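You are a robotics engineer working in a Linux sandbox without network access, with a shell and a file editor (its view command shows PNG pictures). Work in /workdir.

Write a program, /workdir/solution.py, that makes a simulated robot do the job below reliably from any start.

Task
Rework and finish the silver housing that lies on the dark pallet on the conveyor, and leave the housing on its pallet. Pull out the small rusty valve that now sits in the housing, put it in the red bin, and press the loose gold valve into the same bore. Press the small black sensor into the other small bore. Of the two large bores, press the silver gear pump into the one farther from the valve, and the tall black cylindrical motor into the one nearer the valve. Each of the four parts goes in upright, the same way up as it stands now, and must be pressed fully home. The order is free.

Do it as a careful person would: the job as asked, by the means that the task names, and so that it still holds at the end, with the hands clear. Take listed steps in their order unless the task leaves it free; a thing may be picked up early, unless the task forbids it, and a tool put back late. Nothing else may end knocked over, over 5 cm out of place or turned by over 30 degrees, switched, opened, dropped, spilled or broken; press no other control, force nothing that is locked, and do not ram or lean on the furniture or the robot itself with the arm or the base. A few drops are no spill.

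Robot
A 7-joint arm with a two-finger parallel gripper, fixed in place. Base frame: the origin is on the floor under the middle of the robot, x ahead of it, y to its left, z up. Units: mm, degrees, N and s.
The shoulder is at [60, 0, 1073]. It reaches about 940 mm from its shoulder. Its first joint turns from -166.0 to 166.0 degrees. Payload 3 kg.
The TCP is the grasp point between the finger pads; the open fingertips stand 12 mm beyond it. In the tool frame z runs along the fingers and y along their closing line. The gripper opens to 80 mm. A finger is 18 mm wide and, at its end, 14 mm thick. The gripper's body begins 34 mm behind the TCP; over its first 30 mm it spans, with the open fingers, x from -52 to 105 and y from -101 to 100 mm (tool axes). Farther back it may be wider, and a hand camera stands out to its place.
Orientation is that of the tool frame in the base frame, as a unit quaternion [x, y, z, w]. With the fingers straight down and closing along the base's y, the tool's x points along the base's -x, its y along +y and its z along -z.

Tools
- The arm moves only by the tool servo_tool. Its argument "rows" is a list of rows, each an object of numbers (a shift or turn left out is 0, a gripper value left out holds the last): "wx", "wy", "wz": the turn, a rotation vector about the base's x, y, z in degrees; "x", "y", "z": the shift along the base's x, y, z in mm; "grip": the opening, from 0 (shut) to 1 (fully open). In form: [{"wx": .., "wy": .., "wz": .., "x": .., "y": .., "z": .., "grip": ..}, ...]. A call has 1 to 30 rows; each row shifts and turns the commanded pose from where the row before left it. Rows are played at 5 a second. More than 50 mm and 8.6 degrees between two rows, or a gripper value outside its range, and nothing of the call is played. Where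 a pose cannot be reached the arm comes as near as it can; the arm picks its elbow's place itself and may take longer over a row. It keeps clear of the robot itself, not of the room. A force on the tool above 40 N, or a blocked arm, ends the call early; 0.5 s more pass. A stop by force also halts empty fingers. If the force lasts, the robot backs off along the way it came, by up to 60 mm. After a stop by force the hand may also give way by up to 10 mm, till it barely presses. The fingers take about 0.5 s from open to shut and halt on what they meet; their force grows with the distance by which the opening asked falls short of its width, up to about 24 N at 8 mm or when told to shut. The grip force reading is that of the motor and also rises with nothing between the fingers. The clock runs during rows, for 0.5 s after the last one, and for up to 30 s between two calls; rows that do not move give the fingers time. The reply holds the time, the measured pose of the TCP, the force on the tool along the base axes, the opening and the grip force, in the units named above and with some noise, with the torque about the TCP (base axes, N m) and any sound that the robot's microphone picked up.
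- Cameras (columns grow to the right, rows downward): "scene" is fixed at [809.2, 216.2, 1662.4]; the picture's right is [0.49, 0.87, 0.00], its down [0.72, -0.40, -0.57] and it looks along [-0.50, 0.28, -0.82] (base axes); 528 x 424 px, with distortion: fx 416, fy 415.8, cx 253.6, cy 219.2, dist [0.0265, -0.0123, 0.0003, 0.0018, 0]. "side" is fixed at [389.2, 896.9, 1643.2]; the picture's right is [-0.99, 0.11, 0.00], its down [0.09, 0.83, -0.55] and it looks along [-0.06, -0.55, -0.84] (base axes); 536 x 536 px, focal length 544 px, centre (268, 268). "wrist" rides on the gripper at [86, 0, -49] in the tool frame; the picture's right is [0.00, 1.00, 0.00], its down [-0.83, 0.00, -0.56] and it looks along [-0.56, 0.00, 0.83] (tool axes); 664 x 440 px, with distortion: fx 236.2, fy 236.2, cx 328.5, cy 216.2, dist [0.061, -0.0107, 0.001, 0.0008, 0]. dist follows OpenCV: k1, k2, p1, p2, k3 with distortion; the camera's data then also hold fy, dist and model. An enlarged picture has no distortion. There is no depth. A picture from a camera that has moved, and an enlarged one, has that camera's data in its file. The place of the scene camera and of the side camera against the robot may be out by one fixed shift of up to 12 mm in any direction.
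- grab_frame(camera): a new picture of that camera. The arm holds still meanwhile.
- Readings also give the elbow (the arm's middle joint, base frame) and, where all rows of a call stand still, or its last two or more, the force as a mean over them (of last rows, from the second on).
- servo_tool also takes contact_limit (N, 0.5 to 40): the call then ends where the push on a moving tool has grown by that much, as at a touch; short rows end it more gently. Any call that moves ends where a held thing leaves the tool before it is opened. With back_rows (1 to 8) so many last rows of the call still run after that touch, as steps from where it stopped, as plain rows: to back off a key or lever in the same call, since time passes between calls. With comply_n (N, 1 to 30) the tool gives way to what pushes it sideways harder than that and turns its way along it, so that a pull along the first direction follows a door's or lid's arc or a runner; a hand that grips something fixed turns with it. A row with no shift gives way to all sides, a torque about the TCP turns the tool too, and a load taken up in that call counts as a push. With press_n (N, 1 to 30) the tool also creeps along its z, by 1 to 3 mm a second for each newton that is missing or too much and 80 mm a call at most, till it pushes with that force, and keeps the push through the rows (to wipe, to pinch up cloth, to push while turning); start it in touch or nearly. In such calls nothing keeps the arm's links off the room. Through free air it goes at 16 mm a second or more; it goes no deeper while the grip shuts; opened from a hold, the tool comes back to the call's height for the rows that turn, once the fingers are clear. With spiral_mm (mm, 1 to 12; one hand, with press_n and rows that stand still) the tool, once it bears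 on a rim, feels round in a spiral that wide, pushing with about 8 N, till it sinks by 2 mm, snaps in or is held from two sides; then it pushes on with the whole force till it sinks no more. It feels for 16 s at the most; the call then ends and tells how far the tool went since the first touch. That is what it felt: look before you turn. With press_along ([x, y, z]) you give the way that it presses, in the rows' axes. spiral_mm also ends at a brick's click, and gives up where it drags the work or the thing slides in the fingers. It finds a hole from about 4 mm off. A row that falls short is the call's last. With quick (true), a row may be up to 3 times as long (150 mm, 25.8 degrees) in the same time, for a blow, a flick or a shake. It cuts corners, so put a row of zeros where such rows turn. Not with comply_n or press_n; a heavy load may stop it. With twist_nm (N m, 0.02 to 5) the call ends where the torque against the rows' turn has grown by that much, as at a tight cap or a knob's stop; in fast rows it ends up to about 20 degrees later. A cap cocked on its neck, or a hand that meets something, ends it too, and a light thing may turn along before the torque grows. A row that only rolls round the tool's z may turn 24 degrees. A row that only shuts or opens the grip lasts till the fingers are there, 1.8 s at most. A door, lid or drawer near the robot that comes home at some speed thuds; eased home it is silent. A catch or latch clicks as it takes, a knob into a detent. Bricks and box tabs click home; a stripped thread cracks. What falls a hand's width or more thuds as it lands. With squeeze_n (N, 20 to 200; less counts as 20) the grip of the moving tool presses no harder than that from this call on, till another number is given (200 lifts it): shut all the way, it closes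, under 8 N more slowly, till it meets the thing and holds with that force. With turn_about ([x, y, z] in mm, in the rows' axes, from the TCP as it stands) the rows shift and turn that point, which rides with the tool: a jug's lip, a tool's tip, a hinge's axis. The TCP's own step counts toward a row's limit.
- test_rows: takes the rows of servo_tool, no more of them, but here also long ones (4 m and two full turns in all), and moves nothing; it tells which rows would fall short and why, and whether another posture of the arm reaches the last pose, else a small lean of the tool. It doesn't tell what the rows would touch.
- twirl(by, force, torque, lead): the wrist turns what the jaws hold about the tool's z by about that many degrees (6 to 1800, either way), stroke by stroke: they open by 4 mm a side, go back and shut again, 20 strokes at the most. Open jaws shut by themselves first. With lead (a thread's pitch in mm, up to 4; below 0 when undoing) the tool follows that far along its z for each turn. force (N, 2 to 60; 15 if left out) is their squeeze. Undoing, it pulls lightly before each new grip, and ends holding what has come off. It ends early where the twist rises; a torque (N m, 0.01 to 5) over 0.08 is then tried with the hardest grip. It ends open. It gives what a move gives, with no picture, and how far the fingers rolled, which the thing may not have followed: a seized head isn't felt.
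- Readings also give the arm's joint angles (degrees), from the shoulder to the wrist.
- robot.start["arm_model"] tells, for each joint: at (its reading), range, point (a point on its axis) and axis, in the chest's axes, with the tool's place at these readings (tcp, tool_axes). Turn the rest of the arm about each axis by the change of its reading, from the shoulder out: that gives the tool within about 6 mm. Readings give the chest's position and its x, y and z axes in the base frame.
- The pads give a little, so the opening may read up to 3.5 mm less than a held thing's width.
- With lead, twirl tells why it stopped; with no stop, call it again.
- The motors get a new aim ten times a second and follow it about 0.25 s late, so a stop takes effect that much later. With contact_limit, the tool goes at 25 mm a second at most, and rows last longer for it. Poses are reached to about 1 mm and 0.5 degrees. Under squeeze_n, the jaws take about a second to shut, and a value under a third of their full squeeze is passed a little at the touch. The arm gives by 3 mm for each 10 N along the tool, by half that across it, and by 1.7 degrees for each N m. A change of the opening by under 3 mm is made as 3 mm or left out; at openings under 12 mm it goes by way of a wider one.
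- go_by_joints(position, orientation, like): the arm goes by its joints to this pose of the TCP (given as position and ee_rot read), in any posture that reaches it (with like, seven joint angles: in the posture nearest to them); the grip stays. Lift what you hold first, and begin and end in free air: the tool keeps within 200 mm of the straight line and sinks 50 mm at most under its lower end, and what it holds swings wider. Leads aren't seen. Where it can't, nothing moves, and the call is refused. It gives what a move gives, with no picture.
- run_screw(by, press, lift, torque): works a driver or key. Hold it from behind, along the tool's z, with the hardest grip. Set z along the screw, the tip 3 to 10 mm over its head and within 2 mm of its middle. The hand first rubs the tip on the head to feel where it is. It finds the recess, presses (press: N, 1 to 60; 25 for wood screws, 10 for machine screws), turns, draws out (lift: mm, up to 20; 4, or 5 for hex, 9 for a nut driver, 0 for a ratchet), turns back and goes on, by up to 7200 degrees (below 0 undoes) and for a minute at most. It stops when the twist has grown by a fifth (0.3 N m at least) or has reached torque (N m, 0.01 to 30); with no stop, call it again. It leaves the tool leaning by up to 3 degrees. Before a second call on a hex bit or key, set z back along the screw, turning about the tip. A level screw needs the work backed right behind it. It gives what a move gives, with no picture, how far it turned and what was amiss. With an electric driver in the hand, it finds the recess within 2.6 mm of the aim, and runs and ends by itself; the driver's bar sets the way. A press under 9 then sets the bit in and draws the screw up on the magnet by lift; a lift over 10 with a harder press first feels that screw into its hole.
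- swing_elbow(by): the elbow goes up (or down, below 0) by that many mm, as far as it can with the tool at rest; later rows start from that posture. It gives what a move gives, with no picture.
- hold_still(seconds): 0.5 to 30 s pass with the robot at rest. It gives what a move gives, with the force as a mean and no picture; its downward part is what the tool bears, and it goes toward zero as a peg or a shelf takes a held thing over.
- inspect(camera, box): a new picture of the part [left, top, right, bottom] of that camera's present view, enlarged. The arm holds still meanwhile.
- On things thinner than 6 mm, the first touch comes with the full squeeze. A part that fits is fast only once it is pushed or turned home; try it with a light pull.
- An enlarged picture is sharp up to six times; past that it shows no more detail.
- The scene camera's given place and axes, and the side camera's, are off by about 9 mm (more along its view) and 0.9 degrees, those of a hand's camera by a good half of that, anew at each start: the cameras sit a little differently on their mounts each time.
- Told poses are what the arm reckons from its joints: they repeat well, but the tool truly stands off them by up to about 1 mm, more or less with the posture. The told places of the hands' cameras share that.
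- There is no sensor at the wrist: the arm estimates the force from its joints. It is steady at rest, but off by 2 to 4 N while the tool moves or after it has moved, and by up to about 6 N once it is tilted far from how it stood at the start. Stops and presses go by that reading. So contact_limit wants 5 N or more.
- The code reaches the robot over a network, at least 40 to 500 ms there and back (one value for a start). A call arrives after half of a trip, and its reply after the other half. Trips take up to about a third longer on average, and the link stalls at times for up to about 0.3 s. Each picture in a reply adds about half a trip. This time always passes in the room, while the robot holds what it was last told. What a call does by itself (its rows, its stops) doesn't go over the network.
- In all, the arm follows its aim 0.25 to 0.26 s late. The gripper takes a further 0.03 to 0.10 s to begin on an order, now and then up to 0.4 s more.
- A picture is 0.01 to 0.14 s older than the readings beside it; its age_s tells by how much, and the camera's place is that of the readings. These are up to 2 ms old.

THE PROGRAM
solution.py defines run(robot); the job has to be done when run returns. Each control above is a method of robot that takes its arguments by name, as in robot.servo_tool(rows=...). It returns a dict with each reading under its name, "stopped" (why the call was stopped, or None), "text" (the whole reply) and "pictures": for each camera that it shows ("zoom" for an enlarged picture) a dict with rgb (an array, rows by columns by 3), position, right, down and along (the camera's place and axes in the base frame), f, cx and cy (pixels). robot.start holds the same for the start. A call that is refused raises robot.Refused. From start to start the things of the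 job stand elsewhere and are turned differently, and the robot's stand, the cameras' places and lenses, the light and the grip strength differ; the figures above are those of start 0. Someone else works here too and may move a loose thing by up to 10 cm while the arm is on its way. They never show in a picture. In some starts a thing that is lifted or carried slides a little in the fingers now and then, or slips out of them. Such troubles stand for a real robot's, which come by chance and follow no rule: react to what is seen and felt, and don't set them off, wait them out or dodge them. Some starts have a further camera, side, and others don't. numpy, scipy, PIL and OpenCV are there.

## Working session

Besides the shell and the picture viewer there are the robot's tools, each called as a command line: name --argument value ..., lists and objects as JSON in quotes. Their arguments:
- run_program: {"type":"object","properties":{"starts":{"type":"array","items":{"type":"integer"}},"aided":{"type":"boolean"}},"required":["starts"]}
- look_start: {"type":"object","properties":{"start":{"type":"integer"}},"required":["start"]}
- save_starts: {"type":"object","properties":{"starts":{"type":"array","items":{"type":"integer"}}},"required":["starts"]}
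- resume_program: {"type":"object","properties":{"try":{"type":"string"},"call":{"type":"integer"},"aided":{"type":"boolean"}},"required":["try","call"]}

Start 0 reads:
time_s: 0.0
position: [79.1, 462.9, 1182.5]
ee_rot: [0.0, 1.0, 0.001, 0.0]
wrist_force: [0.0, 0.0, 0.0]
ft_torque: [0.0, 0.0, 0.0]
width: 80.0
grasp_force: 0.1
joint angles: [64.0, -19.0, 20.4, 121.1, 6.7, 76.8, 81.9]
elbow: [21.1, -13.9, 1397.0]
chest position: [0.1, -0.0, 1073.0]
chest axes: [[1.0, 0.0, 0.0], [0.0, 1.0, 0.0], [0.0, 0.0, 1.0]]
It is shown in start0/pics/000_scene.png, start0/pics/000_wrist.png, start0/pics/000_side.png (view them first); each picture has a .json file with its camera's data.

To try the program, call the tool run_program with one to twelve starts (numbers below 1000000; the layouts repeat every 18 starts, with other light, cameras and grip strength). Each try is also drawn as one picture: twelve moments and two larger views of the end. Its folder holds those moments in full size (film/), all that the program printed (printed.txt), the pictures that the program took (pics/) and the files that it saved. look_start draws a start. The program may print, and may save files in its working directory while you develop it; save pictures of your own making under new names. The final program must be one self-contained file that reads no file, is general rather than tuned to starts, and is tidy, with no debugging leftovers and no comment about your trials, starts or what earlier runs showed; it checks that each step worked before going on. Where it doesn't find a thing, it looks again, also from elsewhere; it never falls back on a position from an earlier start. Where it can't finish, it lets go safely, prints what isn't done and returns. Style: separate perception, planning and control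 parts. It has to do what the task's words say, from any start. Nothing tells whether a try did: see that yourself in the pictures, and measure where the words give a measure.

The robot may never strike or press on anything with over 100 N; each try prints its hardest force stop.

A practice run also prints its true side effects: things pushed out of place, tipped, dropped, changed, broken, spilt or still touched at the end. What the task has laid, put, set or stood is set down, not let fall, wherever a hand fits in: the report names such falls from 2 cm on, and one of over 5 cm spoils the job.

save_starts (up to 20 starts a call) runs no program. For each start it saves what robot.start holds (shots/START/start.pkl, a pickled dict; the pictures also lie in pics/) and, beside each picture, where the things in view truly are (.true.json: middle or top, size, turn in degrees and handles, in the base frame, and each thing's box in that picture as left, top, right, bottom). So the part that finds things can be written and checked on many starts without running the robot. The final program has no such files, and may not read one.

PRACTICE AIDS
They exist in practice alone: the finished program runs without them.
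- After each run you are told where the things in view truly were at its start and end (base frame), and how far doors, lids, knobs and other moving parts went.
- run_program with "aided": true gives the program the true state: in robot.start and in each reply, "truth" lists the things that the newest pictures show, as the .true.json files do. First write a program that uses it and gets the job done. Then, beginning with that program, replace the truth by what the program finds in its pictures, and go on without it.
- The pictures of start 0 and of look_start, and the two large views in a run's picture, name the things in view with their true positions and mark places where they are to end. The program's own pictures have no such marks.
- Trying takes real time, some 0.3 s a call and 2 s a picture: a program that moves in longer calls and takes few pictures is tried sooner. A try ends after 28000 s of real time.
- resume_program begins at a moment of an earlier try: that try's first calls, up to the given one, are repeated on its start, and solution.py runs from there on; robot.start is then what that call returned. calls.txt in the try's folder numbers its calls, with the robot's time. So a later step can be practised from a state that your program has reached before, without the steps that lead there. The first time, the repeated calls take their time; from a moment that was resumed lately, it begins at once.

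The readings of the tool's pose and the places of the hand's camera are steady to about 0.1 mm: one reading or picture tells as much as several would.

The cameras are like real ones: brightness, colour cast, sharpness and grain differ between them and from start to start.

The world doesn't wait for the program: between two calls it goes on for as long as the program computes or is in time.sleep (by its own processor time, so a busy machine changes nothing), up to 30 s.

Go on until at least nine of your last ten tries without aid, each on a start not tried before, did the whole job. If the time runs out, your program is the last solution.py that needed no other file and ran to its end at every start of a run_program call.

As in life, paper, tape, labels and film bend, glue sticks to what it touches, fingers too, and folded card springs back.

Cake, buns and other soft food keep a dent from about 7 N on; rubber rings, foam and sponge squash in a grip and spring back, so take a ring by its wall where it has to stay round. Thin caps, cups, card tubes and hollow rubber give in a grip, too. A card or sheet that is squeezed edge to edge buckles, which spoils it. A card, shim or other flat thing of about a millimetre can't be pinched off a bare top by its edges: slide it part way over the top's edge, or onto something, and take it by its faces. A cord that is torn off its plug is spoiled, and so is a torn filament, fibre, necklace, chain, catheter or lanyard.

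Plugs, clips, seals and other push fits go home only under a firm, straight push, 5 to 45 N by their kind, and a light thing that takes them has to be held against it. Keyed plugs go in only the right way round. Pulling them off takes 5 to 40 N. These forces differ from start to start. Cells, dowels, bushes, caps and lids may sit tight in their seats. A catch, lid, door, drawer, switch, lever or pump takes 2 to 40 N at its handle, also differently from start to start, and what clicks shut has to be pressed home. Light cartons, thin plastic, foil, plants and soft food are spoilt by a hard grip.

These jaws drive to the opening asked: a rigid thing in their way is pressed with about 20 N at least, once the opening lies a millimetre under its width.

```bash
cd /workdir; ls -laR . | head -50; for f in start0/pics/*.json; do echo $f; cat $f; echo; done; nproc; free -g; python3 -c "import cv2, numpy, scipy; print(cv2.__version__, numpy.__version__, scipy.__version__)"; pip list 2>/dev/null
```

```text
.:
total 16
drwxr-xr-x  4 agent agent 4096 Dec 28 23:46 .
drwxr-xr-x 22 root  root  4096 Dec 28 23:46 ..
drwxr-xr-x  2 agent agent 4096 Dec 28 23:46 pics
drwxr-xr-x  3 agent agent 4096 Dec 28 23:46 start0

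./pics:
total 8
drwxr-xr-x 2 agent agent 4096 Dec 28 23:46 .
drwxr-xr-x 4 agent agent 4096 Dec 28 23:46 ..

./start0:
total 12
drwxr-xr-x 3 agent agent 4096 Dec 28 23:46 .
drwxr-xr-x 4 agent agent 4096 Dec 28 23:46 ..
drwxr-xr-x 2 agent agent 4096 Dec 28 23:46 pics

./start0/pics:
total 1224
drwxr-xr-x 2 agent agent   4096 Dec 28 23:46 .
drwxr-xr-x 3 agent agent   4096 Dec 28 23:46 ..
-rw-r--r-- 1 agent agent    272 Jan  1  1970 000_scene.json
-rw-r--r-- 1 agent agent 377185 Jan  1  1970 000_scene.png
-rw-r--r-- 1 agent agent    191 Jan  1  1970 000_side.json
-rw-r--r-- 1 agent agent 430826 Jan  1  1970 000_side.png
-rw-r--r-- 1 agent agent    267 Jan  1  1970 000_wrist.json
-rw-r--r-- 1 agent agent 417641 Jan  1  1970 000_wrist.png
start0/pics/000_scene.json
{"position": [809.2, 216.2, 1662.4], "right": [0.4861, 0.8739, 0.0], "down": [0.7162, -0.3984, -0.573], "along": [-0.5008, 0.2786, -0.8195], "f": 416.0, "cx": 253.6, "cy": 219.2, "fy": 415.8, "dist": [0.0265, -0.0123, 0.0003, 0.0018, 0], "model": "radial", "age_s": 0.101}
start0/pics/000_side.json
{"position": [389.2, 896.9, 1643.2], "right": [-0.994, 0.109, 0.0], "down": [0.091, 0.8301, -0.5501], "along": [-0.06, -0.5469, -0.8351], "f": 544.3, "cx": 268.0, "cy": 268.0, "age_s": 0.103}
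start0/pics/000_wrist.json
{"position": [-6.0, 463.4, 1232.2], "right": [0.0005, 1.0, 0.0014], "down": [0.8262, -0.0012, 0.5633], "along": [0.5633, 0.001, -0.8262], "f": 236.2, "cx": 328.5, "cy": 216.2, "fy": 236.2, "dist": [0.061, -0.0107, 0.001, 0.0008, 0], "model": "radial", "age_s": 0.107}
2
               total        used        free      shared  buff/cache   available
Mem:               3           0           3           0           0           3
Swap:              0           0           0
4.12.0 2.3.5 1.16.1
```

View /workdir/start0/pics/000_scene.png

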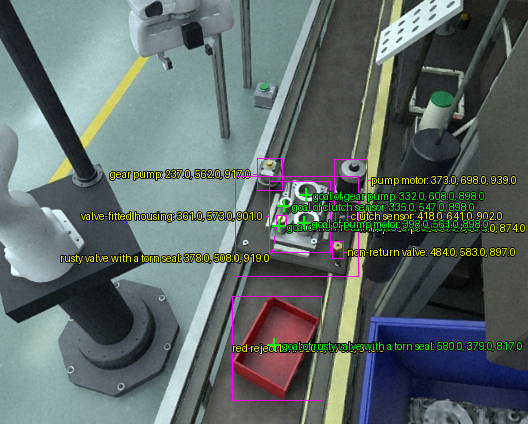

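View /workdir/start0/pics/000_wrist.png

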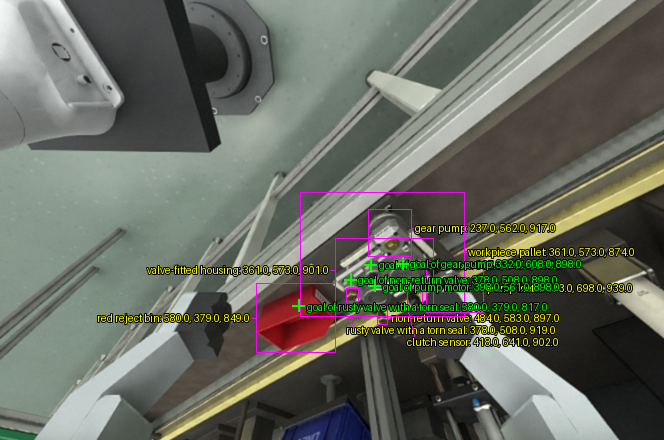

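View /workdir/start0/pics/000_side.png

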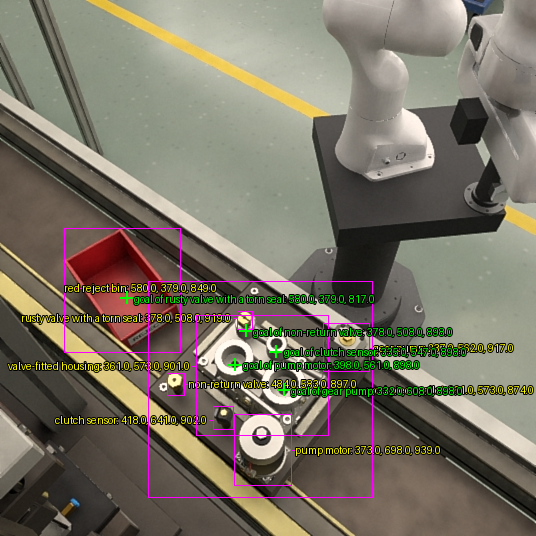

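save_starts --starts '[0,1,2,3,4,5,6,7,8,9,10,11,12,13,14,15,16,17]'

```text
shots/0: start.pkl, pics/000_scene.true.json, pics/000_wrist.true.json, pics/000_side.true.json
shots/1: start.pkl, pics/000_scene.true.json, pics/000_wrist.true.json, pics/000_side.true.json
shots/2: start.pkl, pics/000_scene.true.json, pics/000_wrist.true.json, pics/000_side.true.json
shots/3: start.pkl, pics/000_scene.true.json, pics/000_wrist.true.json, pics/000_side.true.json
shots/4: start.pkl, pics/000_scene.true.json, pics/000_wrist.true.json, pics/000_side.true.json
shots/5: start.pkl, pics/000_scene.true.json, pics/000_wrist.true.json, pics/000_side.true.json
shots/6: start.pkl, pics/000_scene.true.json, pics/000_wrist.true.json, pics/000_side.true.json
shots/7: start.pkl, pics/000_scene.true.json, pics/000_wrist.true.json, pics/000_side.true.json
shots/8: start.pkl, pics/000_scene.true.json, pics/000_wrist.true.json, pics/000_side.true.json
shots/9: start.pkl, pics/000_scene.true.json, pics/000_wrist.true.json, pics/000_side.true.json
shots/10: start.pkl, pics/000_scene.true.json, pics/000_wrist.true.json, pics/000_side.true.json
shots/11: start.pkl, pics/000_scene.true.json, pics/000_wrist.true.json, pics/000_side.true.json
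shots/12: start.pkl, pics/000_scene.true.json, pics/000_wrist.true.json, pics/000_side.true.json
shots/13: start.pkl, pics/000_scene.true.json, pics/000_wrist.true.json, pics/000_side.true.json
shots/14: start.pkl, pics/000_scene.true.json, pics/000_wrist.true.json, pics/000_side.true.json
shots/15: start.pkl, pics/000_scene.true.json, pics/000_wrist.true.json, pics/000_side.true.json
shots/16: start.pkl, pics/000_scene.true.json, pics/000_wrist.true.json, pics/000_side.true.json
shots/17: start.pkl, pics/000_scene.true.json, pics/000_wrist.true.json, pics/000_side.true.json
```

```bash
cd /workdir; ls -R shots/0; cat shots/0/pics/000_scene.true.json; echo; python3 -c "
import pickle
d=pickle.load(open('shots/0/start.pkl','rb'))
for k,v in d.items():
    if k=='pictures':
        for c,p in v.items(): print(c,{a:(b if a!='rgb' else b.shape) for a,b in p.items()})
    else: print(k,repr(v))
"
```

```text
shots/0:
pics
start.pkl

shots/0/pics:
000_scene.json
000_scene.png
000_scene.true.json
000_side.json
000_side.png
000_side.true.json
000_wrist.json
000_wrist.png
000_wrist.true.json
{"time_s": 0.0, "things": [{"name": "rusty valve with a torn seal", "centre": [378.0, 508.0, 919.0], "size": [23.0, 20.0, 43.0], "yaw": -45.0, "tilt": 0, "foot_top_z": [898.0, 941.0], "box": [276, 215, 286, 226]}, {"name": "red reject bin", "centre": [580.0, 379.0, 849.0], "size": [110.0, 170.0, 78.0], "yaw": -148.0, "tilt": 0, "foot_top_z": [810.0, 888.0], "box": [232, 296, 321, 400]}, {"name": "non-return valve", "centre": [484.0, 583.0, 897.0], "size": [23.0, 20.0, 43.0], "yaw": -45.0, "tilt": 0, "foot_top_z": [876.0, 919.0], "box": [332, 241, 343, 258]}, {"name": "valve bore of housing four four one six", "top": [378.0, 508.0, 898.0], "size": [18.0, 18.0], "yaw": -45.0}, {"name": "clutch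 sensor", "centre": [418.0, 641.0, 902.0], "size": [22.0, 20.0, 53.0], "yaw": 67.0, "tilt": 0, "foot_top_z": [876.0, 929.0], "box": [335, 208, 347, 225]}, {"name": "sensor bore of housing four four one six", "top": [335.0, 547.0, 898.0], "size": [18.0, 18.0], "yaw": -45.0}, {"name": "gear pump", "centre": [237.0, 562.0, 917.0], "size": [60.0, 57.0, 82.0], "yaw": -45.0, "tilt": 0, "foot_top_z": [876.0, 958.0], "box": [257, 158, 282, 190]}, {"name": "pump bore of housing four four one six", "top": [332.0, 608.0, 898.0], "size": [42.0, 42.0], "yaw": -45.0}, {"name": "pump motor", "centre": [373.0, 698.0, 939.0], "size": [60.0, 64.0, 127.0], "yaw": -45.0, "tilt": 0, "foot_top_z": [876.0, 1003.0], "box": [334, 159, 367, 205]}, {"name": "motor bore of housing four four one six", "top": [398.0, 561.0, 898.0], "size": [36.0, 36.0], "yaw": -45.0}, {"name": "valve-fitted housing", "centre": [361.0, 573.0, 901.0], "size": [170.0, 110.0, 50.0], "yaw": -45.0, "tilt": 0, "foot_top_z": [876.0, 926.0], "box": [269, 181, 330, 252]}, {"name": "workpiece pallet", "centre": [361.0, 573.0, 874.0], "size": [240.0, 250.0, 28.0], "yaw": -45.0, "tilt": 0, "foot_top_z": [860.0, 888.0], "box": [235, 176, 358, 276]}]}
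stopped None
text 'time_s: 0.0\nposition: [79.1, 462.9, 1182.5]\nee_rot: [0.0, 1.0, 0.001, 0.0]\nwrist_force: [0.0, 0.0, 0.0]\nft_torque: [0.0, 0.0, 0.0]\nwidth: 80.0\ngrasp_force: 0.1\njoint angles: [64.0, -19.0, 20.4, 121.1, 6.7, 76.8, 81.9]\nelbow: [21.1, -13.9, 1397.0]\nchest position: [0.1, -0.0, 1073.0]\nchest axes: [[1.0, 0.0, 0.0], [0.0, 1.0, 0.0], [0.0, 0.0, 1.0]]'
time_s 0.0
position [79.1, 462.9, 1182.5]
ee_rot [0.0, 1.0, 0.001, 0.0]
wrist_force [0.0, 0.0, 0.0]
ft_torque [0.0, 0.0, 0.0]
width 80.0
grasp_force 0.1
joint angles [64.0, -19.0, 20.4, 121.1, 6.7, 76.8, 81.9]
elbow [21.1, -13.9, 1397.0]
chest position [0.1, -0.0, 1073.0]
chest axes [[1.0, 0.0, 0.0], [0.0, 1.0, 0.0], [0.0, 0.0, 1.0]]
scene {'position': array([ 809.2,  216.2, 1662.4]), 'right': array([0.4861, 0.8739, 0.    ]), 'down': array([ 0.7162, -0.3984, -0.573 ]), 'along': array([-0.5008,  0.2786, -0.8195]), 'f': 416.0, 'cx': 253.6, 'cy': 219.2, 'fy': 415.8, 'dist': array([ 0.0265, -0.0123,  0.0003,  0.0018,  0.    ]), 'model': 'radial', 'age_s': 0.101, 'rgb': (424, 528, 3)}
wrist {'position': array([  -6. ,  463.4, 1232.2]), 'right': array([5.0e-04, 1.0e+00, 1.4e-03]), 'down': array([ 0.8262, -0.0012,  0.5633]), 'along': array([ 0.5633,  0.001 , -0.8262]), 'f': 236.2, 'cx': 328.5, 'cy': 216.2, 'fy': 236.2, 'dist': array([ 0.061 , -0.0107,  0.001 ,  0.0008,  0.    ]), 'model': 'radial', 'age_s': 0.107, 'rgb': (440, 664, 3)}
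side {'position': array([ 389.2,  896.9, 1643.2]), 'right': array([-0.994,  0.109,  0.   ]), 'down': array([ 0.091 ,  0.8301, -0.5501]), 'along': array([-0.06  , -0.5469, -0.8351]), 'f': 544.3, 'cx': 268.0, 'cy': 268.0, 'age_s': 0.103, 'rgb': (536, 536, 3)}
arm_model {'at': [64.01, -19.03, 20.44, 121.13, 6.72, 76.8, 81.89], 'range': [[-164.0, 164.0], [-99.0, 99.0], [-164.0, 164.0], [6.0, 174.0], [-164.0, 164.0], [-33.0, 179.0], [-209.0, 119.0]], 'point': [[60.0, 0.0, 0.0], [60.0, 0.0, 0.0], [14.8, -92.6, 298.7], [21.0, -14.3, 323.9], [66.8, 375.7, 316.5], [66.8, 375.7, 316.5], [79.3, 462.9, 209.6]], 'axis': [[0.0, 0.0, 1.0], [-0.8989, 0.4382, 0.0], [-0.1429, -0.2931, 0.9453], [-0.987, 0.1139, -0.1139], [0.1374, 0.9641, -0.2272], [-0.99, 0.1412, 0.0001], [0.0, 0.0011, -1.0]], 'slides': [False, False, False, False, False, False, False], 'tcp': [79.3, 463.1, 109.6], 'tool_axes': [[-1.0, 0.0001, 0.0], [0.0001, 1.0, 0.0011], [0.0, 0.0011, -1.0]]}
```

```bash
cd /workdir; python3 -c "
import pickle,json,numpy as np
for s in range(18):
    d=pickle.load(open(f'shots/{s}/start.pkl','rb'))
    print('==',s,d['position'],d['ee_rot'],d['joint angles'],d['chest position'],{c:(p['rgb'].shape,p['position'].tolist(),p['f']) for c,p in d['pictures'].items()})
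    seen={}
    for c in ['scene','wrist','side']:
        try:
            for t in json.load(open(f'shots/{s}/pics/000_{c}.true.json'))['things']: seen[t['name']]=t
        except Exception as e: pass
    for n,t in seen.items(): print('   ',n,t.get('centre',t.get('top')),t['size'],t['yaw'],t.get('foot_top_z'))
"
```

```text
== 0 [79.1, 462.9, 1182.5] [0.0, 1.0, 0.001, 0.0] [64.0, -19.0, 20.4, 121.1, 6.7, 76.8, 81.9] [0.1, -0.0, 1073.0] {'scene': ((424, 528, 3), [809.2, 216.2, 1662.4], 416.0), 'wrist': ((440, 664, 3), [-6.0, 463.4, 1232.2], 236.2), 'side': ((536, 536, 3), [389.2, 896.9, 1643.2], 544.3)}
    rusty valve with a torn seal [378.0, 508.0, 919.0] [23.0, 20.0, 43.0] -45.0 [898.0, 941.0]
    red reject bin [580.0, 379.0, 849.0] [110.0, 170.0, 78.0] -148.0 [810.0, 888.0]
    non-return valve [484.0, 583.0, 897.0] [23.0, 20.0, 43.0] -45.0 [876.0, 919.0]
    valve bore of housing four four one six [378.0, 508.0, 898.0] [18.0, 18.0] -45.0 None
    clutch sensor [418.0, 641.0, 902.0] [22.0, 20.0, 53.0] 67.0 [876.0, 929.0]
    sensor bore of housing four four one six [335.0, 547.0, 898.0] [18.0, 18.0] -45.0 None
    gear pump [237.0, 562.0, 917.0] [60.0, 57.0, 82.0] -45.0 [876.0, 958.0]
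    pump bore of housing four four one six [332.0, 608.0, 898.0] [42.0, 42.0] -45.0 None
    pump motor [373.0, 698.0, 939.0] [60.0, 64.0, 127.0] -45.0 [876.0, 1003.0]
    motor bore of housing four four one six [398.0, 561.0, 898.0] [36.0, 36.0] -45.0 None
    valve-fitted housing [361.0, 573.0, 901.0] [170.0, 110.0, 50.0] -45.0 [876.0, 926.0]
    workpiece pallet [361.0, 573.0, 874.0] [240.0, 250.0, 28.0] -45.0 [860.0, 888.0]
== 1 [319.3, 401.2, 1167.9] [-0.001, 1.0, 0.0, 0.0] [55.7, -15.0, 1.3, 120.7, 0.3, 74.3, 56.8] [-0.0, -0.1, 1073.1] {'scene': ((424, 528, 3), [-32.0, 615.5, 1671.9], 585.0), 'wrist': ((440, 664, 3), [232.8, 400.8, 1217.4], 236.2), 'side': ((536, 536, 3), [831.1, 275.5, 1672.2], 554.8)}
    rusty valve with a torn seal [377.0, 579.0, 919.0] [23.0, 20.0, 43.0] -45.0 [898.0, 941.0]
    red reject bin [615.0, 388.0, 849.0] [110.0, 170.0, 78.0] -133.0 [810.0, 888.0]
    non-return valve [484.0, 654.0, 897.0] [23.0, 20.0, 43.0] -45.0 [876.0, 919.0]
    valve bore of housing four four one six [377.0, 579.0, 898.0] [18.0, 18.0] -45.0 None
    clutch sensor [292.0, 551.0, 902.0] [22.0, 20.0, 53.0] 119.0 [876.0, 929.0]
    sensor bore of housing four four one six [335.0, 618.0, 898.0] [18.0, 18.0] -45.0 None
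    gear pump [237.0, 633.0, 917.0] [60.0, 57.0, 82.0] -45.0 [876.0, 958.0]
    pump bore of housing four four one six [332.0, 679.0, 898.0] [42.0, 42.0] -45.0 None
    pump motor [372.0, 769.0, 939.0] [60.0, 64.0, 127.0] -45.0 [876.0, 1003.0]
    motor bore of housing four four one six [398.0, 632.0, 898.0] [36.0, 36.0] -45.0 None
    valve-fitted housing [360.0, 644.0, 901.0] [170.0, 110.0, 50.0] -45.0 [876.0, 926.0]
    workpiece pallet [360.0, 644.0, 874.0] [240.0, 250.0, 28.0] -45.0 [860.0, 888.0]Traceback (most recent call last):
  File "<string>", line 11, in <module>
    for n,t in seen.items(): print('   ',n,t.get('centre',t.get('top')),t['size'],t['yaw'],t.get('foot_top_z'))
                                                                        ~^^^^^^^^
KeyError: 'size'
```

```bash
cd /workdir; mkdir -p view; python3 -c "
import pickle,json,numpy as np,cv2
for cam in ['scene','wrist','side']:
  for g in range(2):
    ims=[]
    for s in range(g*9,g*9+9):
        d=pickle.load(open(f'shots/{s}/start.pkl','rb'))
        im=np.zeros((480,640,3),np.uint8)
        if cam in d['pictures']:
            r=d['pictures'][cam]['rgb'][:,:,::-1]
            k=min(640/r.shape[1],480/r.shape[0]); r=cv2.resize(r,None,fx=k,fy=k)
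            im[:r.shape[0],:r.shape[1]]=r[:480,:640]
        cv2.putText(im,str(s),(5,25),0,1,(0,255,255),2)
        ims.append(im)
    cv2.imwrite(f'view/{cam}{g}.png',np.vstack([np.hstack(ims[i*3:i*3+3]) for i in range(3)]))
"
```

```text
(no output)
```

```bash
cd /workdir; python3 -c "
import pickle,json,numpy as np
for s in range(18):
    d=pickle.load(open(f'shots/{s}/start.pkl','rb'))
    print('==',s,d['position'],d['ee_rot'],d['chest position'],{c:(p['position'].tolist(),p['f']) for c,p in d['pictures'].items() if c!='wrist'})
    seen={}
    for c in ['scene','wrist','side']:
        try:
            for t in json.load(open(f'shots/{s}/pics/000_{c}.true.json'))['things']: seen[t['name']]=t
        except Exception as e: pass
    h=seen['valve-fitted housing']; a=np.radians(h['yaw']); R=np.array([[np.cos(a),np.sin(a)],[-np.sin(a),np.cos(a)]])
    print('  H',h['centre'],h['yaw'],h['size'])
    o=''
    for n,t in sorted(seen.items()):
        if 'size' not in t: print('   ',t); continue
        p=np.array(t.get('centre',t.get('top')))
        o+=f\"{n[:10]} {np.round(R@(p[:2]-h['centre'][:2])).astype(int).tolist()} z{p[2]:.0f} y{t['yaw']-h['yaw']:.0f}; \"
    print('   ',o)
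"
```

```text
== 0 [79.1, 462.9, 1182.5] [0.0, 1.0, 0.001, 0.0] [0.1, -0.0, 1073.0] {'scene': ([809.2, 216.2, 1662.4], 416.0), 'side': ([389.2, 896.9, 1643.2], 544.3)}
  H [361.0, 573.0, 901.0] -45.0 [170.0, 110.0, 50.0]
    clutch sen [-8, 88] z902 y112; gear pump [-80, -95] z917 y0; motor bore [35, 18] z898 y0; non-return [80, 94] z897 y0; pump bore  [-45, 4] z898 y0; pump motor [-80, 97] z939 y0; red reject [292, 18] z849 y-103; rusty valv [58, -34] z919 y0; sensor bor [0, -37] z898 y0; valve bore [58, -34] z898 y0; valve-fitt [0, 0] z901 y0; workpiece  [0, 0] z874 y0; 
== 1 [319.3, 401.2, 1167.9] [-0.001, 1.0, 0.0, 0.0] [-0.0, -0.1, 1073.1] {'scene': ([-32.0, 615.5, 1671.9], 585.0), 'side': ([831.1, 275.5, 1672.2], 554.8)}
  H [360.0, 644.0, 901.0] -45.0 [170.0, 110.0, 50.0]
    {'name': 'hanging air screwdriver four', 'centre': [674.0, 514.0, 1352.0], 'handles': [[674.0, 514.0, 1295.0]], 'moves': 'slides', 'axis': [0.0, 0.0, -1.0], 'now': -0.0, 'shut_open': [0.0, 200.0], 'box': [350, 84, 453, 319]}
    clutch sen [18, -114] z902 y164; gear pump [-79, -95] z917 y0; motor bore [35, 18] z898 y0; non-return [81, 95] z897 y0; pump bore  [-45, 5] z898 y0; pump motor [-80, 97] z939 y0; red reject [361, -1] z849 y-88; rusty valv [58, -34] z919 y0; sensor bor [1, -36] z898 y0; valve bore [58, -34] z898 y0; valve-fitt [0, 0] z901 y0; workpiece  [0, 0] z874 y0; 
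== 2 [407.7, 355.8, 1183.4] [0.0, 1.0, 0.0, 0.0] [0.1, 0.0, 1072.8] {'scene': ([412.0, 901.2, 1608.1], 526.0), 'side': ([859.6, -19.6, 1657.2], 568.1)}
  H [396.0, 537.0, 901.0] -45.0 [170.0, 110.0, 50.0]
    {'name': 'hanging air screwdriver four', 'centre': [710.0, 407.0, 1352.0], 'handles': [[710.0, 407.0, 1295.0]], 'moves': 'slides', 'axis': [0.0, 0.0, -1.0], 'now': -0.0, 'shut_open': [0.0, 200.0], 'box': [470, 54, 536, 244]}
    clutch sen [12, 112] z902 y214; gear pump [-81, -95] z917 y0; motor bore [35, 18] z898 y0; non-return [80, 95] z897 y0; pump bore  [-45, 6] z898 y0; pump motor [-81, 98] z939 y0; red reject [404, 0] z849 y106; rusty valv [58, -34] z919 y0; sensor bor [0, -35] z898 y0; valve bore [58, -34] z898 y0; valve-fitt [0, 0] z901 y0; workpiece  [0, 0] z874 y0; 
== 3 [201.2, 441.2, 1216.8] [0.0, 1.0, -0.001, 0.0] [-0.1, 0.0, 1073.0] {'scene': ([-292.7, 521.5, 1582.9], 585.0), 'side': ([546.8, -60.0, 1583.5], 677.6)}
  H [219.0, 573.0, 901.0] -45.0 [170.0, 110.0, 50.0]
    clutch sen [-21, 96] z902 y170; gear pump [-80, -95] z917 y0; motor bore [35, 18] z898 y0; non-return [81, 95] z897 y0; pump bore  [-45, 5] z898 y0; pump motor [-80, 97] z939 y0; red reject [303, 37] z849 y88; rusty valv [58, -34] z919 y0; sensor bor [1, -36] z898 y0; valve bore [58, -34] z898 y0; valve-fitt [0, 0] z901 y0; workpiece  [0, 0] z874 y0; 
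== 4 [490.1, 207.5, 1143.0] [0.0, 1.0, -0.001, -0.001] [-0.0, 0.2, 1073.1] {'scene': ([-280.4, 590.7, 1932.4], 585.0), 'side': ([211.7, 743.0, 1634.7], 560.5)}
  H [290.0, 431.0, 901.0] -45.0 [170.0, 110.0, 50.0]
    {'name': 'hanging air screwdriver four', 'centre': [604.0, 301.0, 1352.0], 'handles': [[604.0, 301.0, 1295.0]], 'moves': 'slides', 'axis': [0.0, 0.0, -1.0], 'now': -0.0, 'shut_open': [0.0, 200.0]}
    clutch sen [-12, 107] z902 y144; gear pump [-81, -95] z917 y0; motor bore [35, 18] z898 y0; non-return [80, 95] z897 y0; parts crat [450, 342] z1127 y0; pump bore  [-45, 6] z898 y0; pump motor [-80, 97] z939 y0; raw castin [450, 380] z1070 y0; red reject [405, 6] z849 y-94; rusty valv [58, -34] z919 y0; sensor bor [-1, -36] z898 y0; valve bore [58, -34] z898 y0; valve-fitt [0, 0] z901 y0; workpiece  [0, 0] z874 y0; 
== 5 [12.1, 416.4, 1156.7] [0.0, 1.0, 0.0, 0.0] [-0.1, -0.1, 1072.8] {'scene': ([-113.7, 836.7, 1457.7], 585.0), 'side': ([677.4, -349.9, 1508.9], 585.2)}
  H [325.0, 538.0, 901.0] -45.0 [170.0, 110.0, 50.0]
    clutch sen [10, 95] z902 y0; gear pump [-80, -95] z917 y0; motor bore [35, 18] z898 y0; non-return [81, 95] z897 y0; pump bore  [-45, 5] z898 y0; pump motor [-61, 102] z939 y-85; red reject [492, 4] z849 y91; rusty valv [59, -35] z919 y0; sensor bor [1, -36] z898 y0; valve bore [59, -35] z898 y0; valve-fitt [0, 0] z901 y0; workpiece  [0, 0] z874 y0; 
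== 6 [236.4, 493.9, 1109.6] [0.0, 1.0, 0.0, 0.001] [0.0, -0.1, 1072.9] {'scene': ([259.0, 1019.3, 1498.9], 585.0), 'side': ([-301.6, 415.7, 1500.7], 736.3)}
  H [290.0, 573.0, 901.0] -45.0 [170.0, 110.0, 50.0]
    clutch sen [24, 112] z902 y169; gear pump [-80, -95] z917 y0; motor bore [35, 18] z898 y0; non-return [79, 95] z897 y0; pump bore  [-45, 4] z898 y0; pump motor [-80, 97] z939 y0; red reject [231, 5] z849 y177; rusty valv [58, -34] z919 y0; sensor bor [0, -37] z898 y0; valve bore [58, -34] z898 y0; valve-fitt [0, 0] z901 y0; workpiece  [0, 0] z874 y0; 
== 7 [-73.1, 379.2, 1130.3] [0.0, 1.0, 0.0, -0.001] [0.1, 0.0, 1073.0] {'scene': ([-90.9, 716.6, 1662.5], 585.0), 'side': ([833.7, 184.4, 1662.5], 525.6)}Traceback (most recent call last):
  File "<string>", line 11, in <module>
    h=seen['valve-fitted housing']; a=np.radians(h['yaw']); R=np.array([[np.cos(a),np.sin(a)],[-np.sin(a),np.cos(a)]])
      ~~~~^^^^^^^^^^^^^^^^^^^^^^^^
KeyError: 'valve-fitted housing'
```

View /workdir/view/scene0.png

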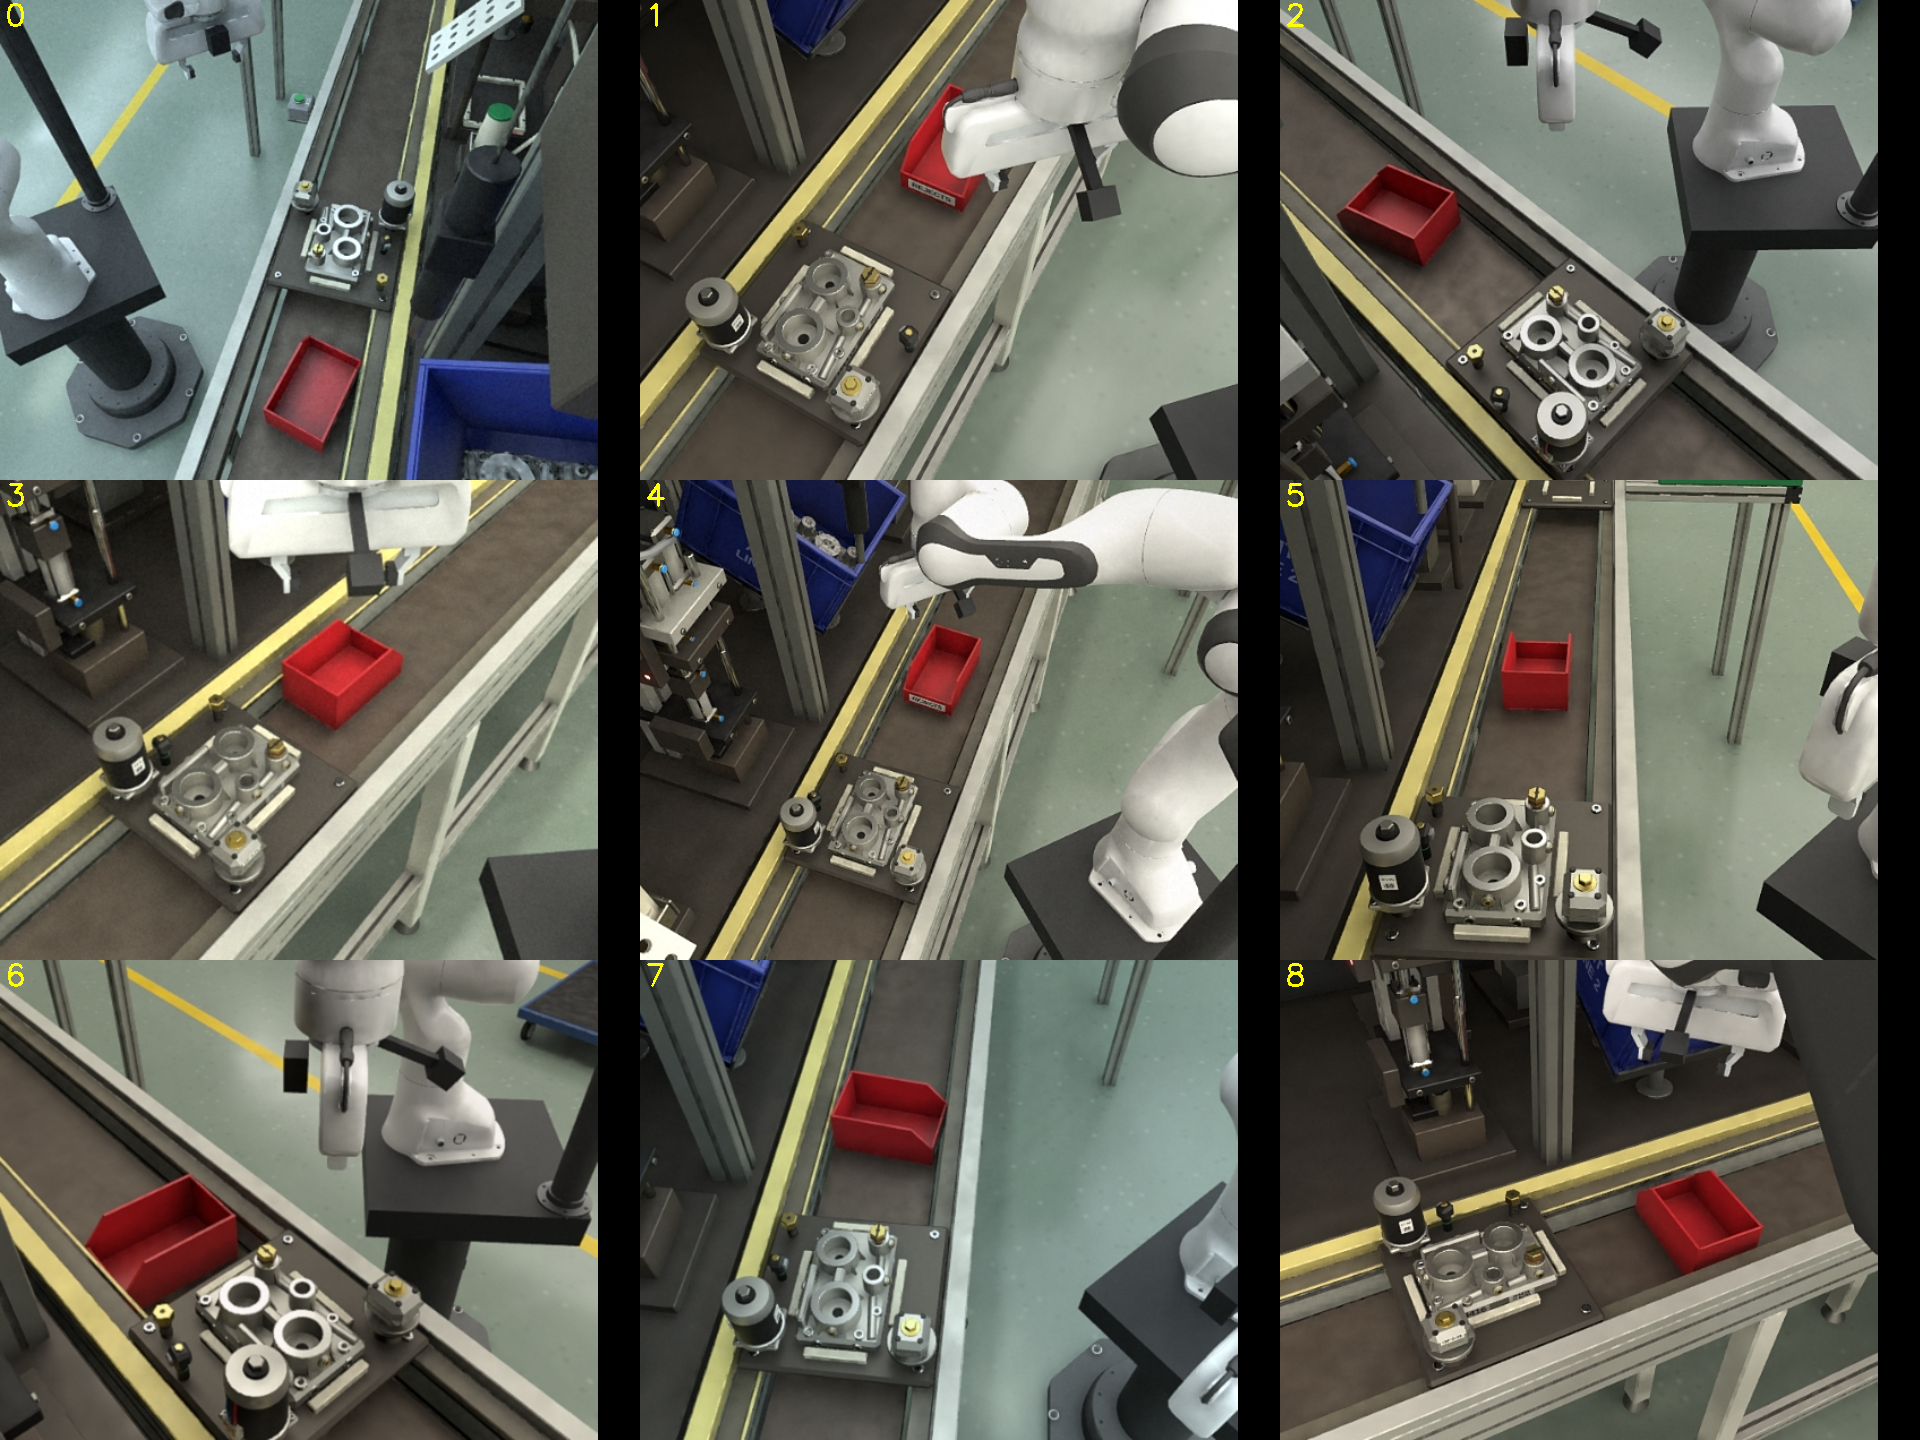

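View /workdir/view/scene1.png

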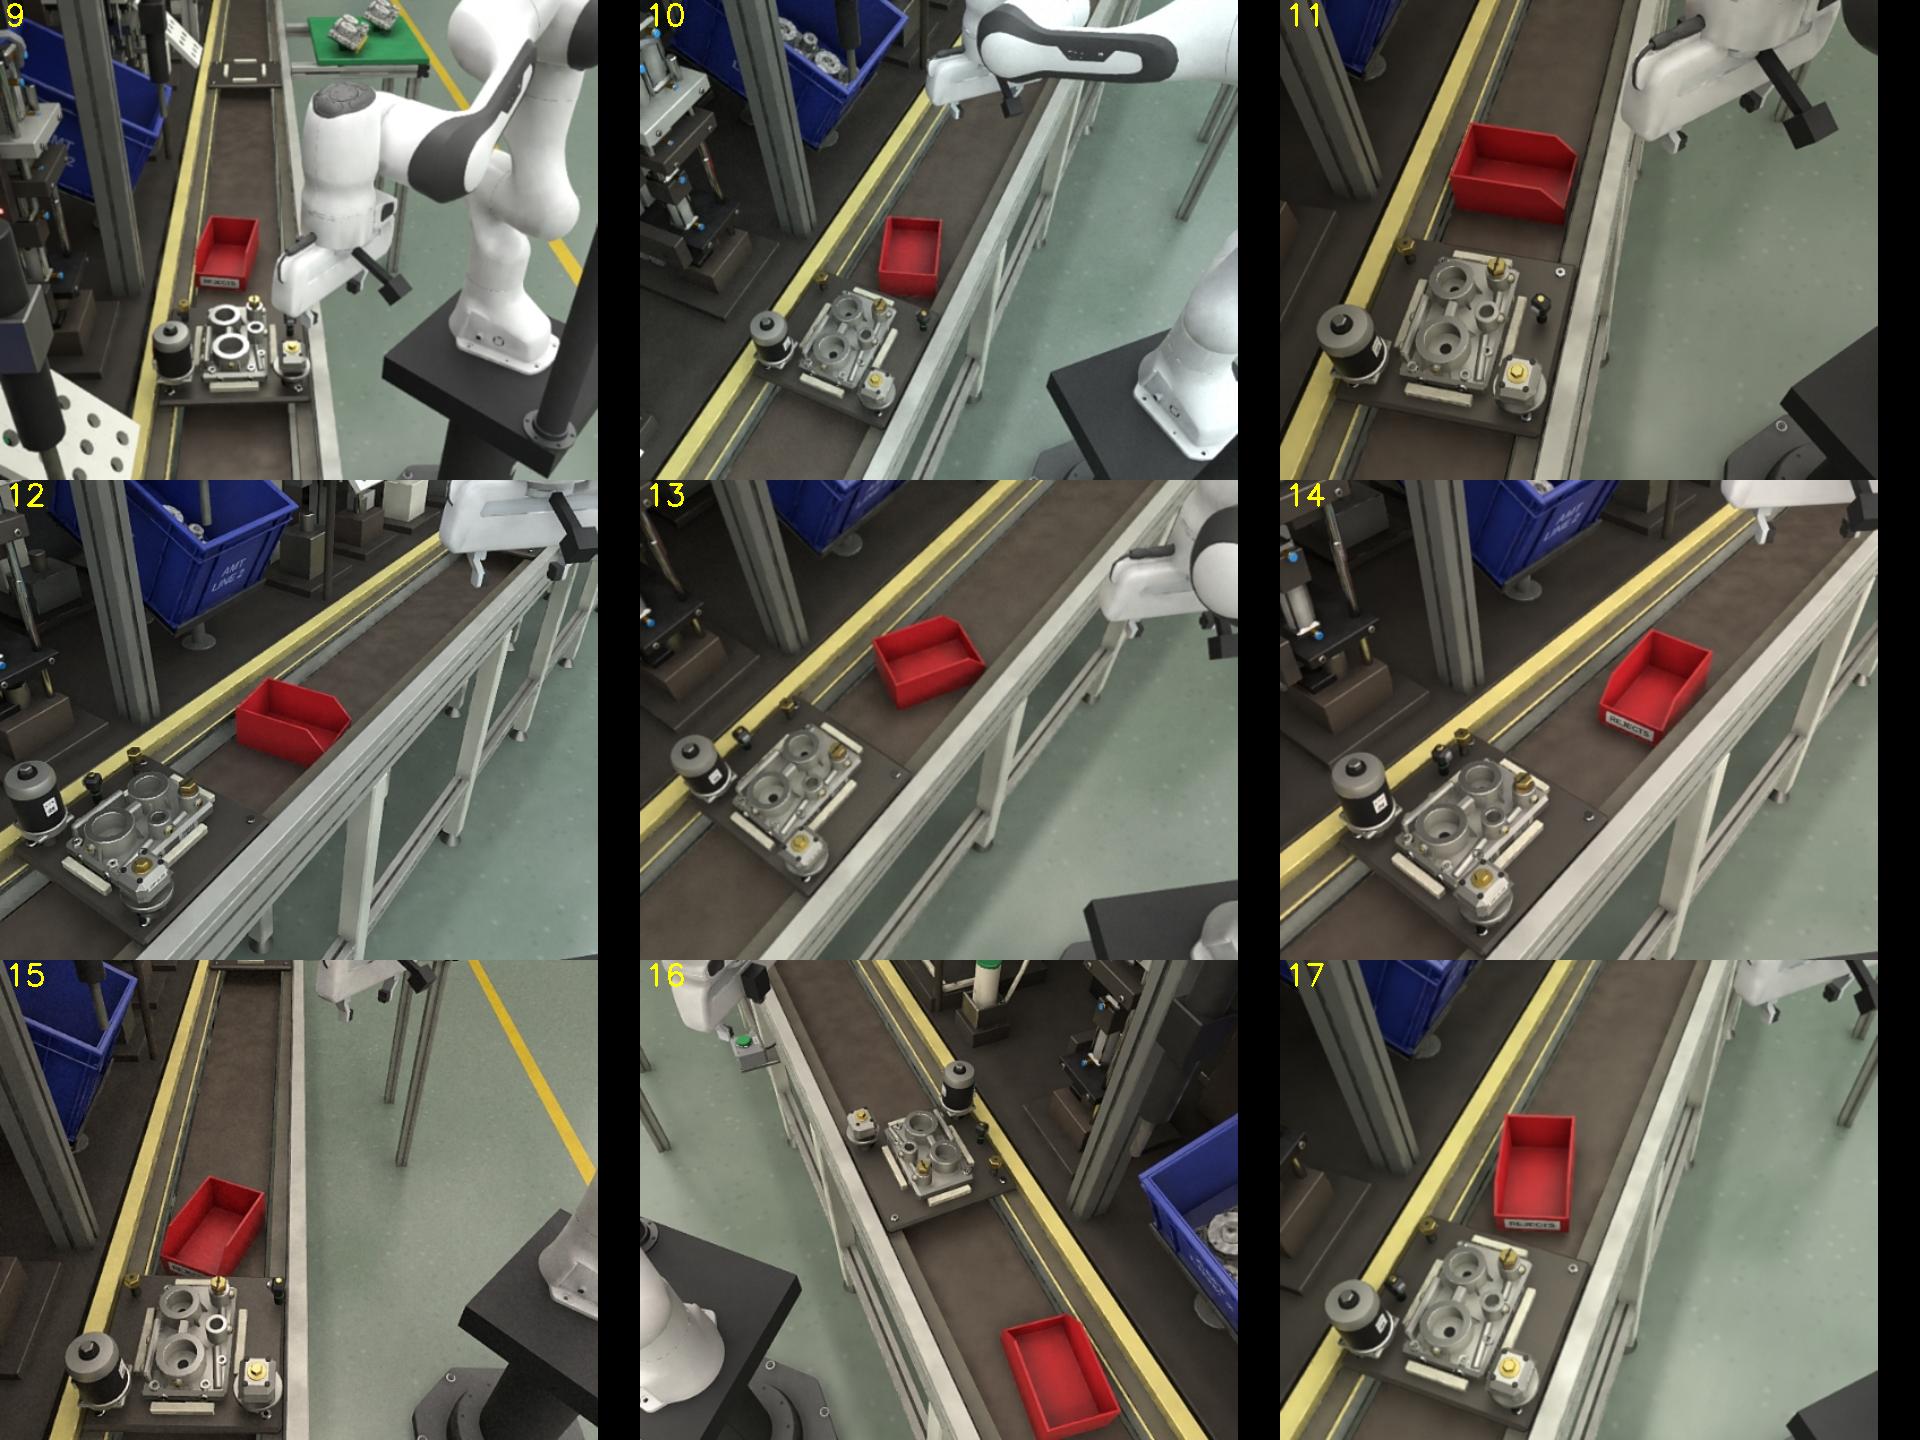

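```bash
cd /workdir; cat > layouts.py <<'E'
import pickle,json,numpy as np,sys
for s in map(int,sys.argv[1:]):
    d=pickle.load(open(f'shots/{s}/start.pkl','rb'))
    seen={}
    for c in ['scene','wrist','side']:
        try:
            for t in json.load(open(f'shots/{s}/pics/000_{c}.true.json'))['things']: seen[t['name']]=t
        except Exception as e: pass
    hn=[n for n in seen if 'housing' in n and 'bore' not in n]
    h=seen[hn[0]]; a=np.radians(h['yaw']); R=np.array([[np.cos(a),np.sin(a)],[-np.sin(a),np.cos(a)]])
    print('==',s,d['position'],d['chest position'][2],list(d['pictures']),hn,h['centre'],h['yaw'],h['size'])
    o=''
    for n,t in sorted(seen.items()):
        if 'bore' in n or 'housing' in n: continue
        p=np.array(t.get('centre',t.get('top')))
        o+=f"{n[:10]} {np.round(R@(p[:2]-h['centre'][:2])).astype(int).tolist()} z{p[2]:.0f} y{t.get('yaw',0)-h['yaw']:.0f}; "
    print('   ',o)
E
python3 layouts.py $(seq 7 17)
```

```text
Traceback (most recent call last):
  File "/workdir/layouts.py", line 10, in <module>
    h=seen[hn[0]]; a=np.radians(h['yaw']); R=np.array([[np.cos(a),np.sin(a)],[-np.sin(a),np.cos(a)]])
           ~~^^^
IndexError: list index out of range
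```

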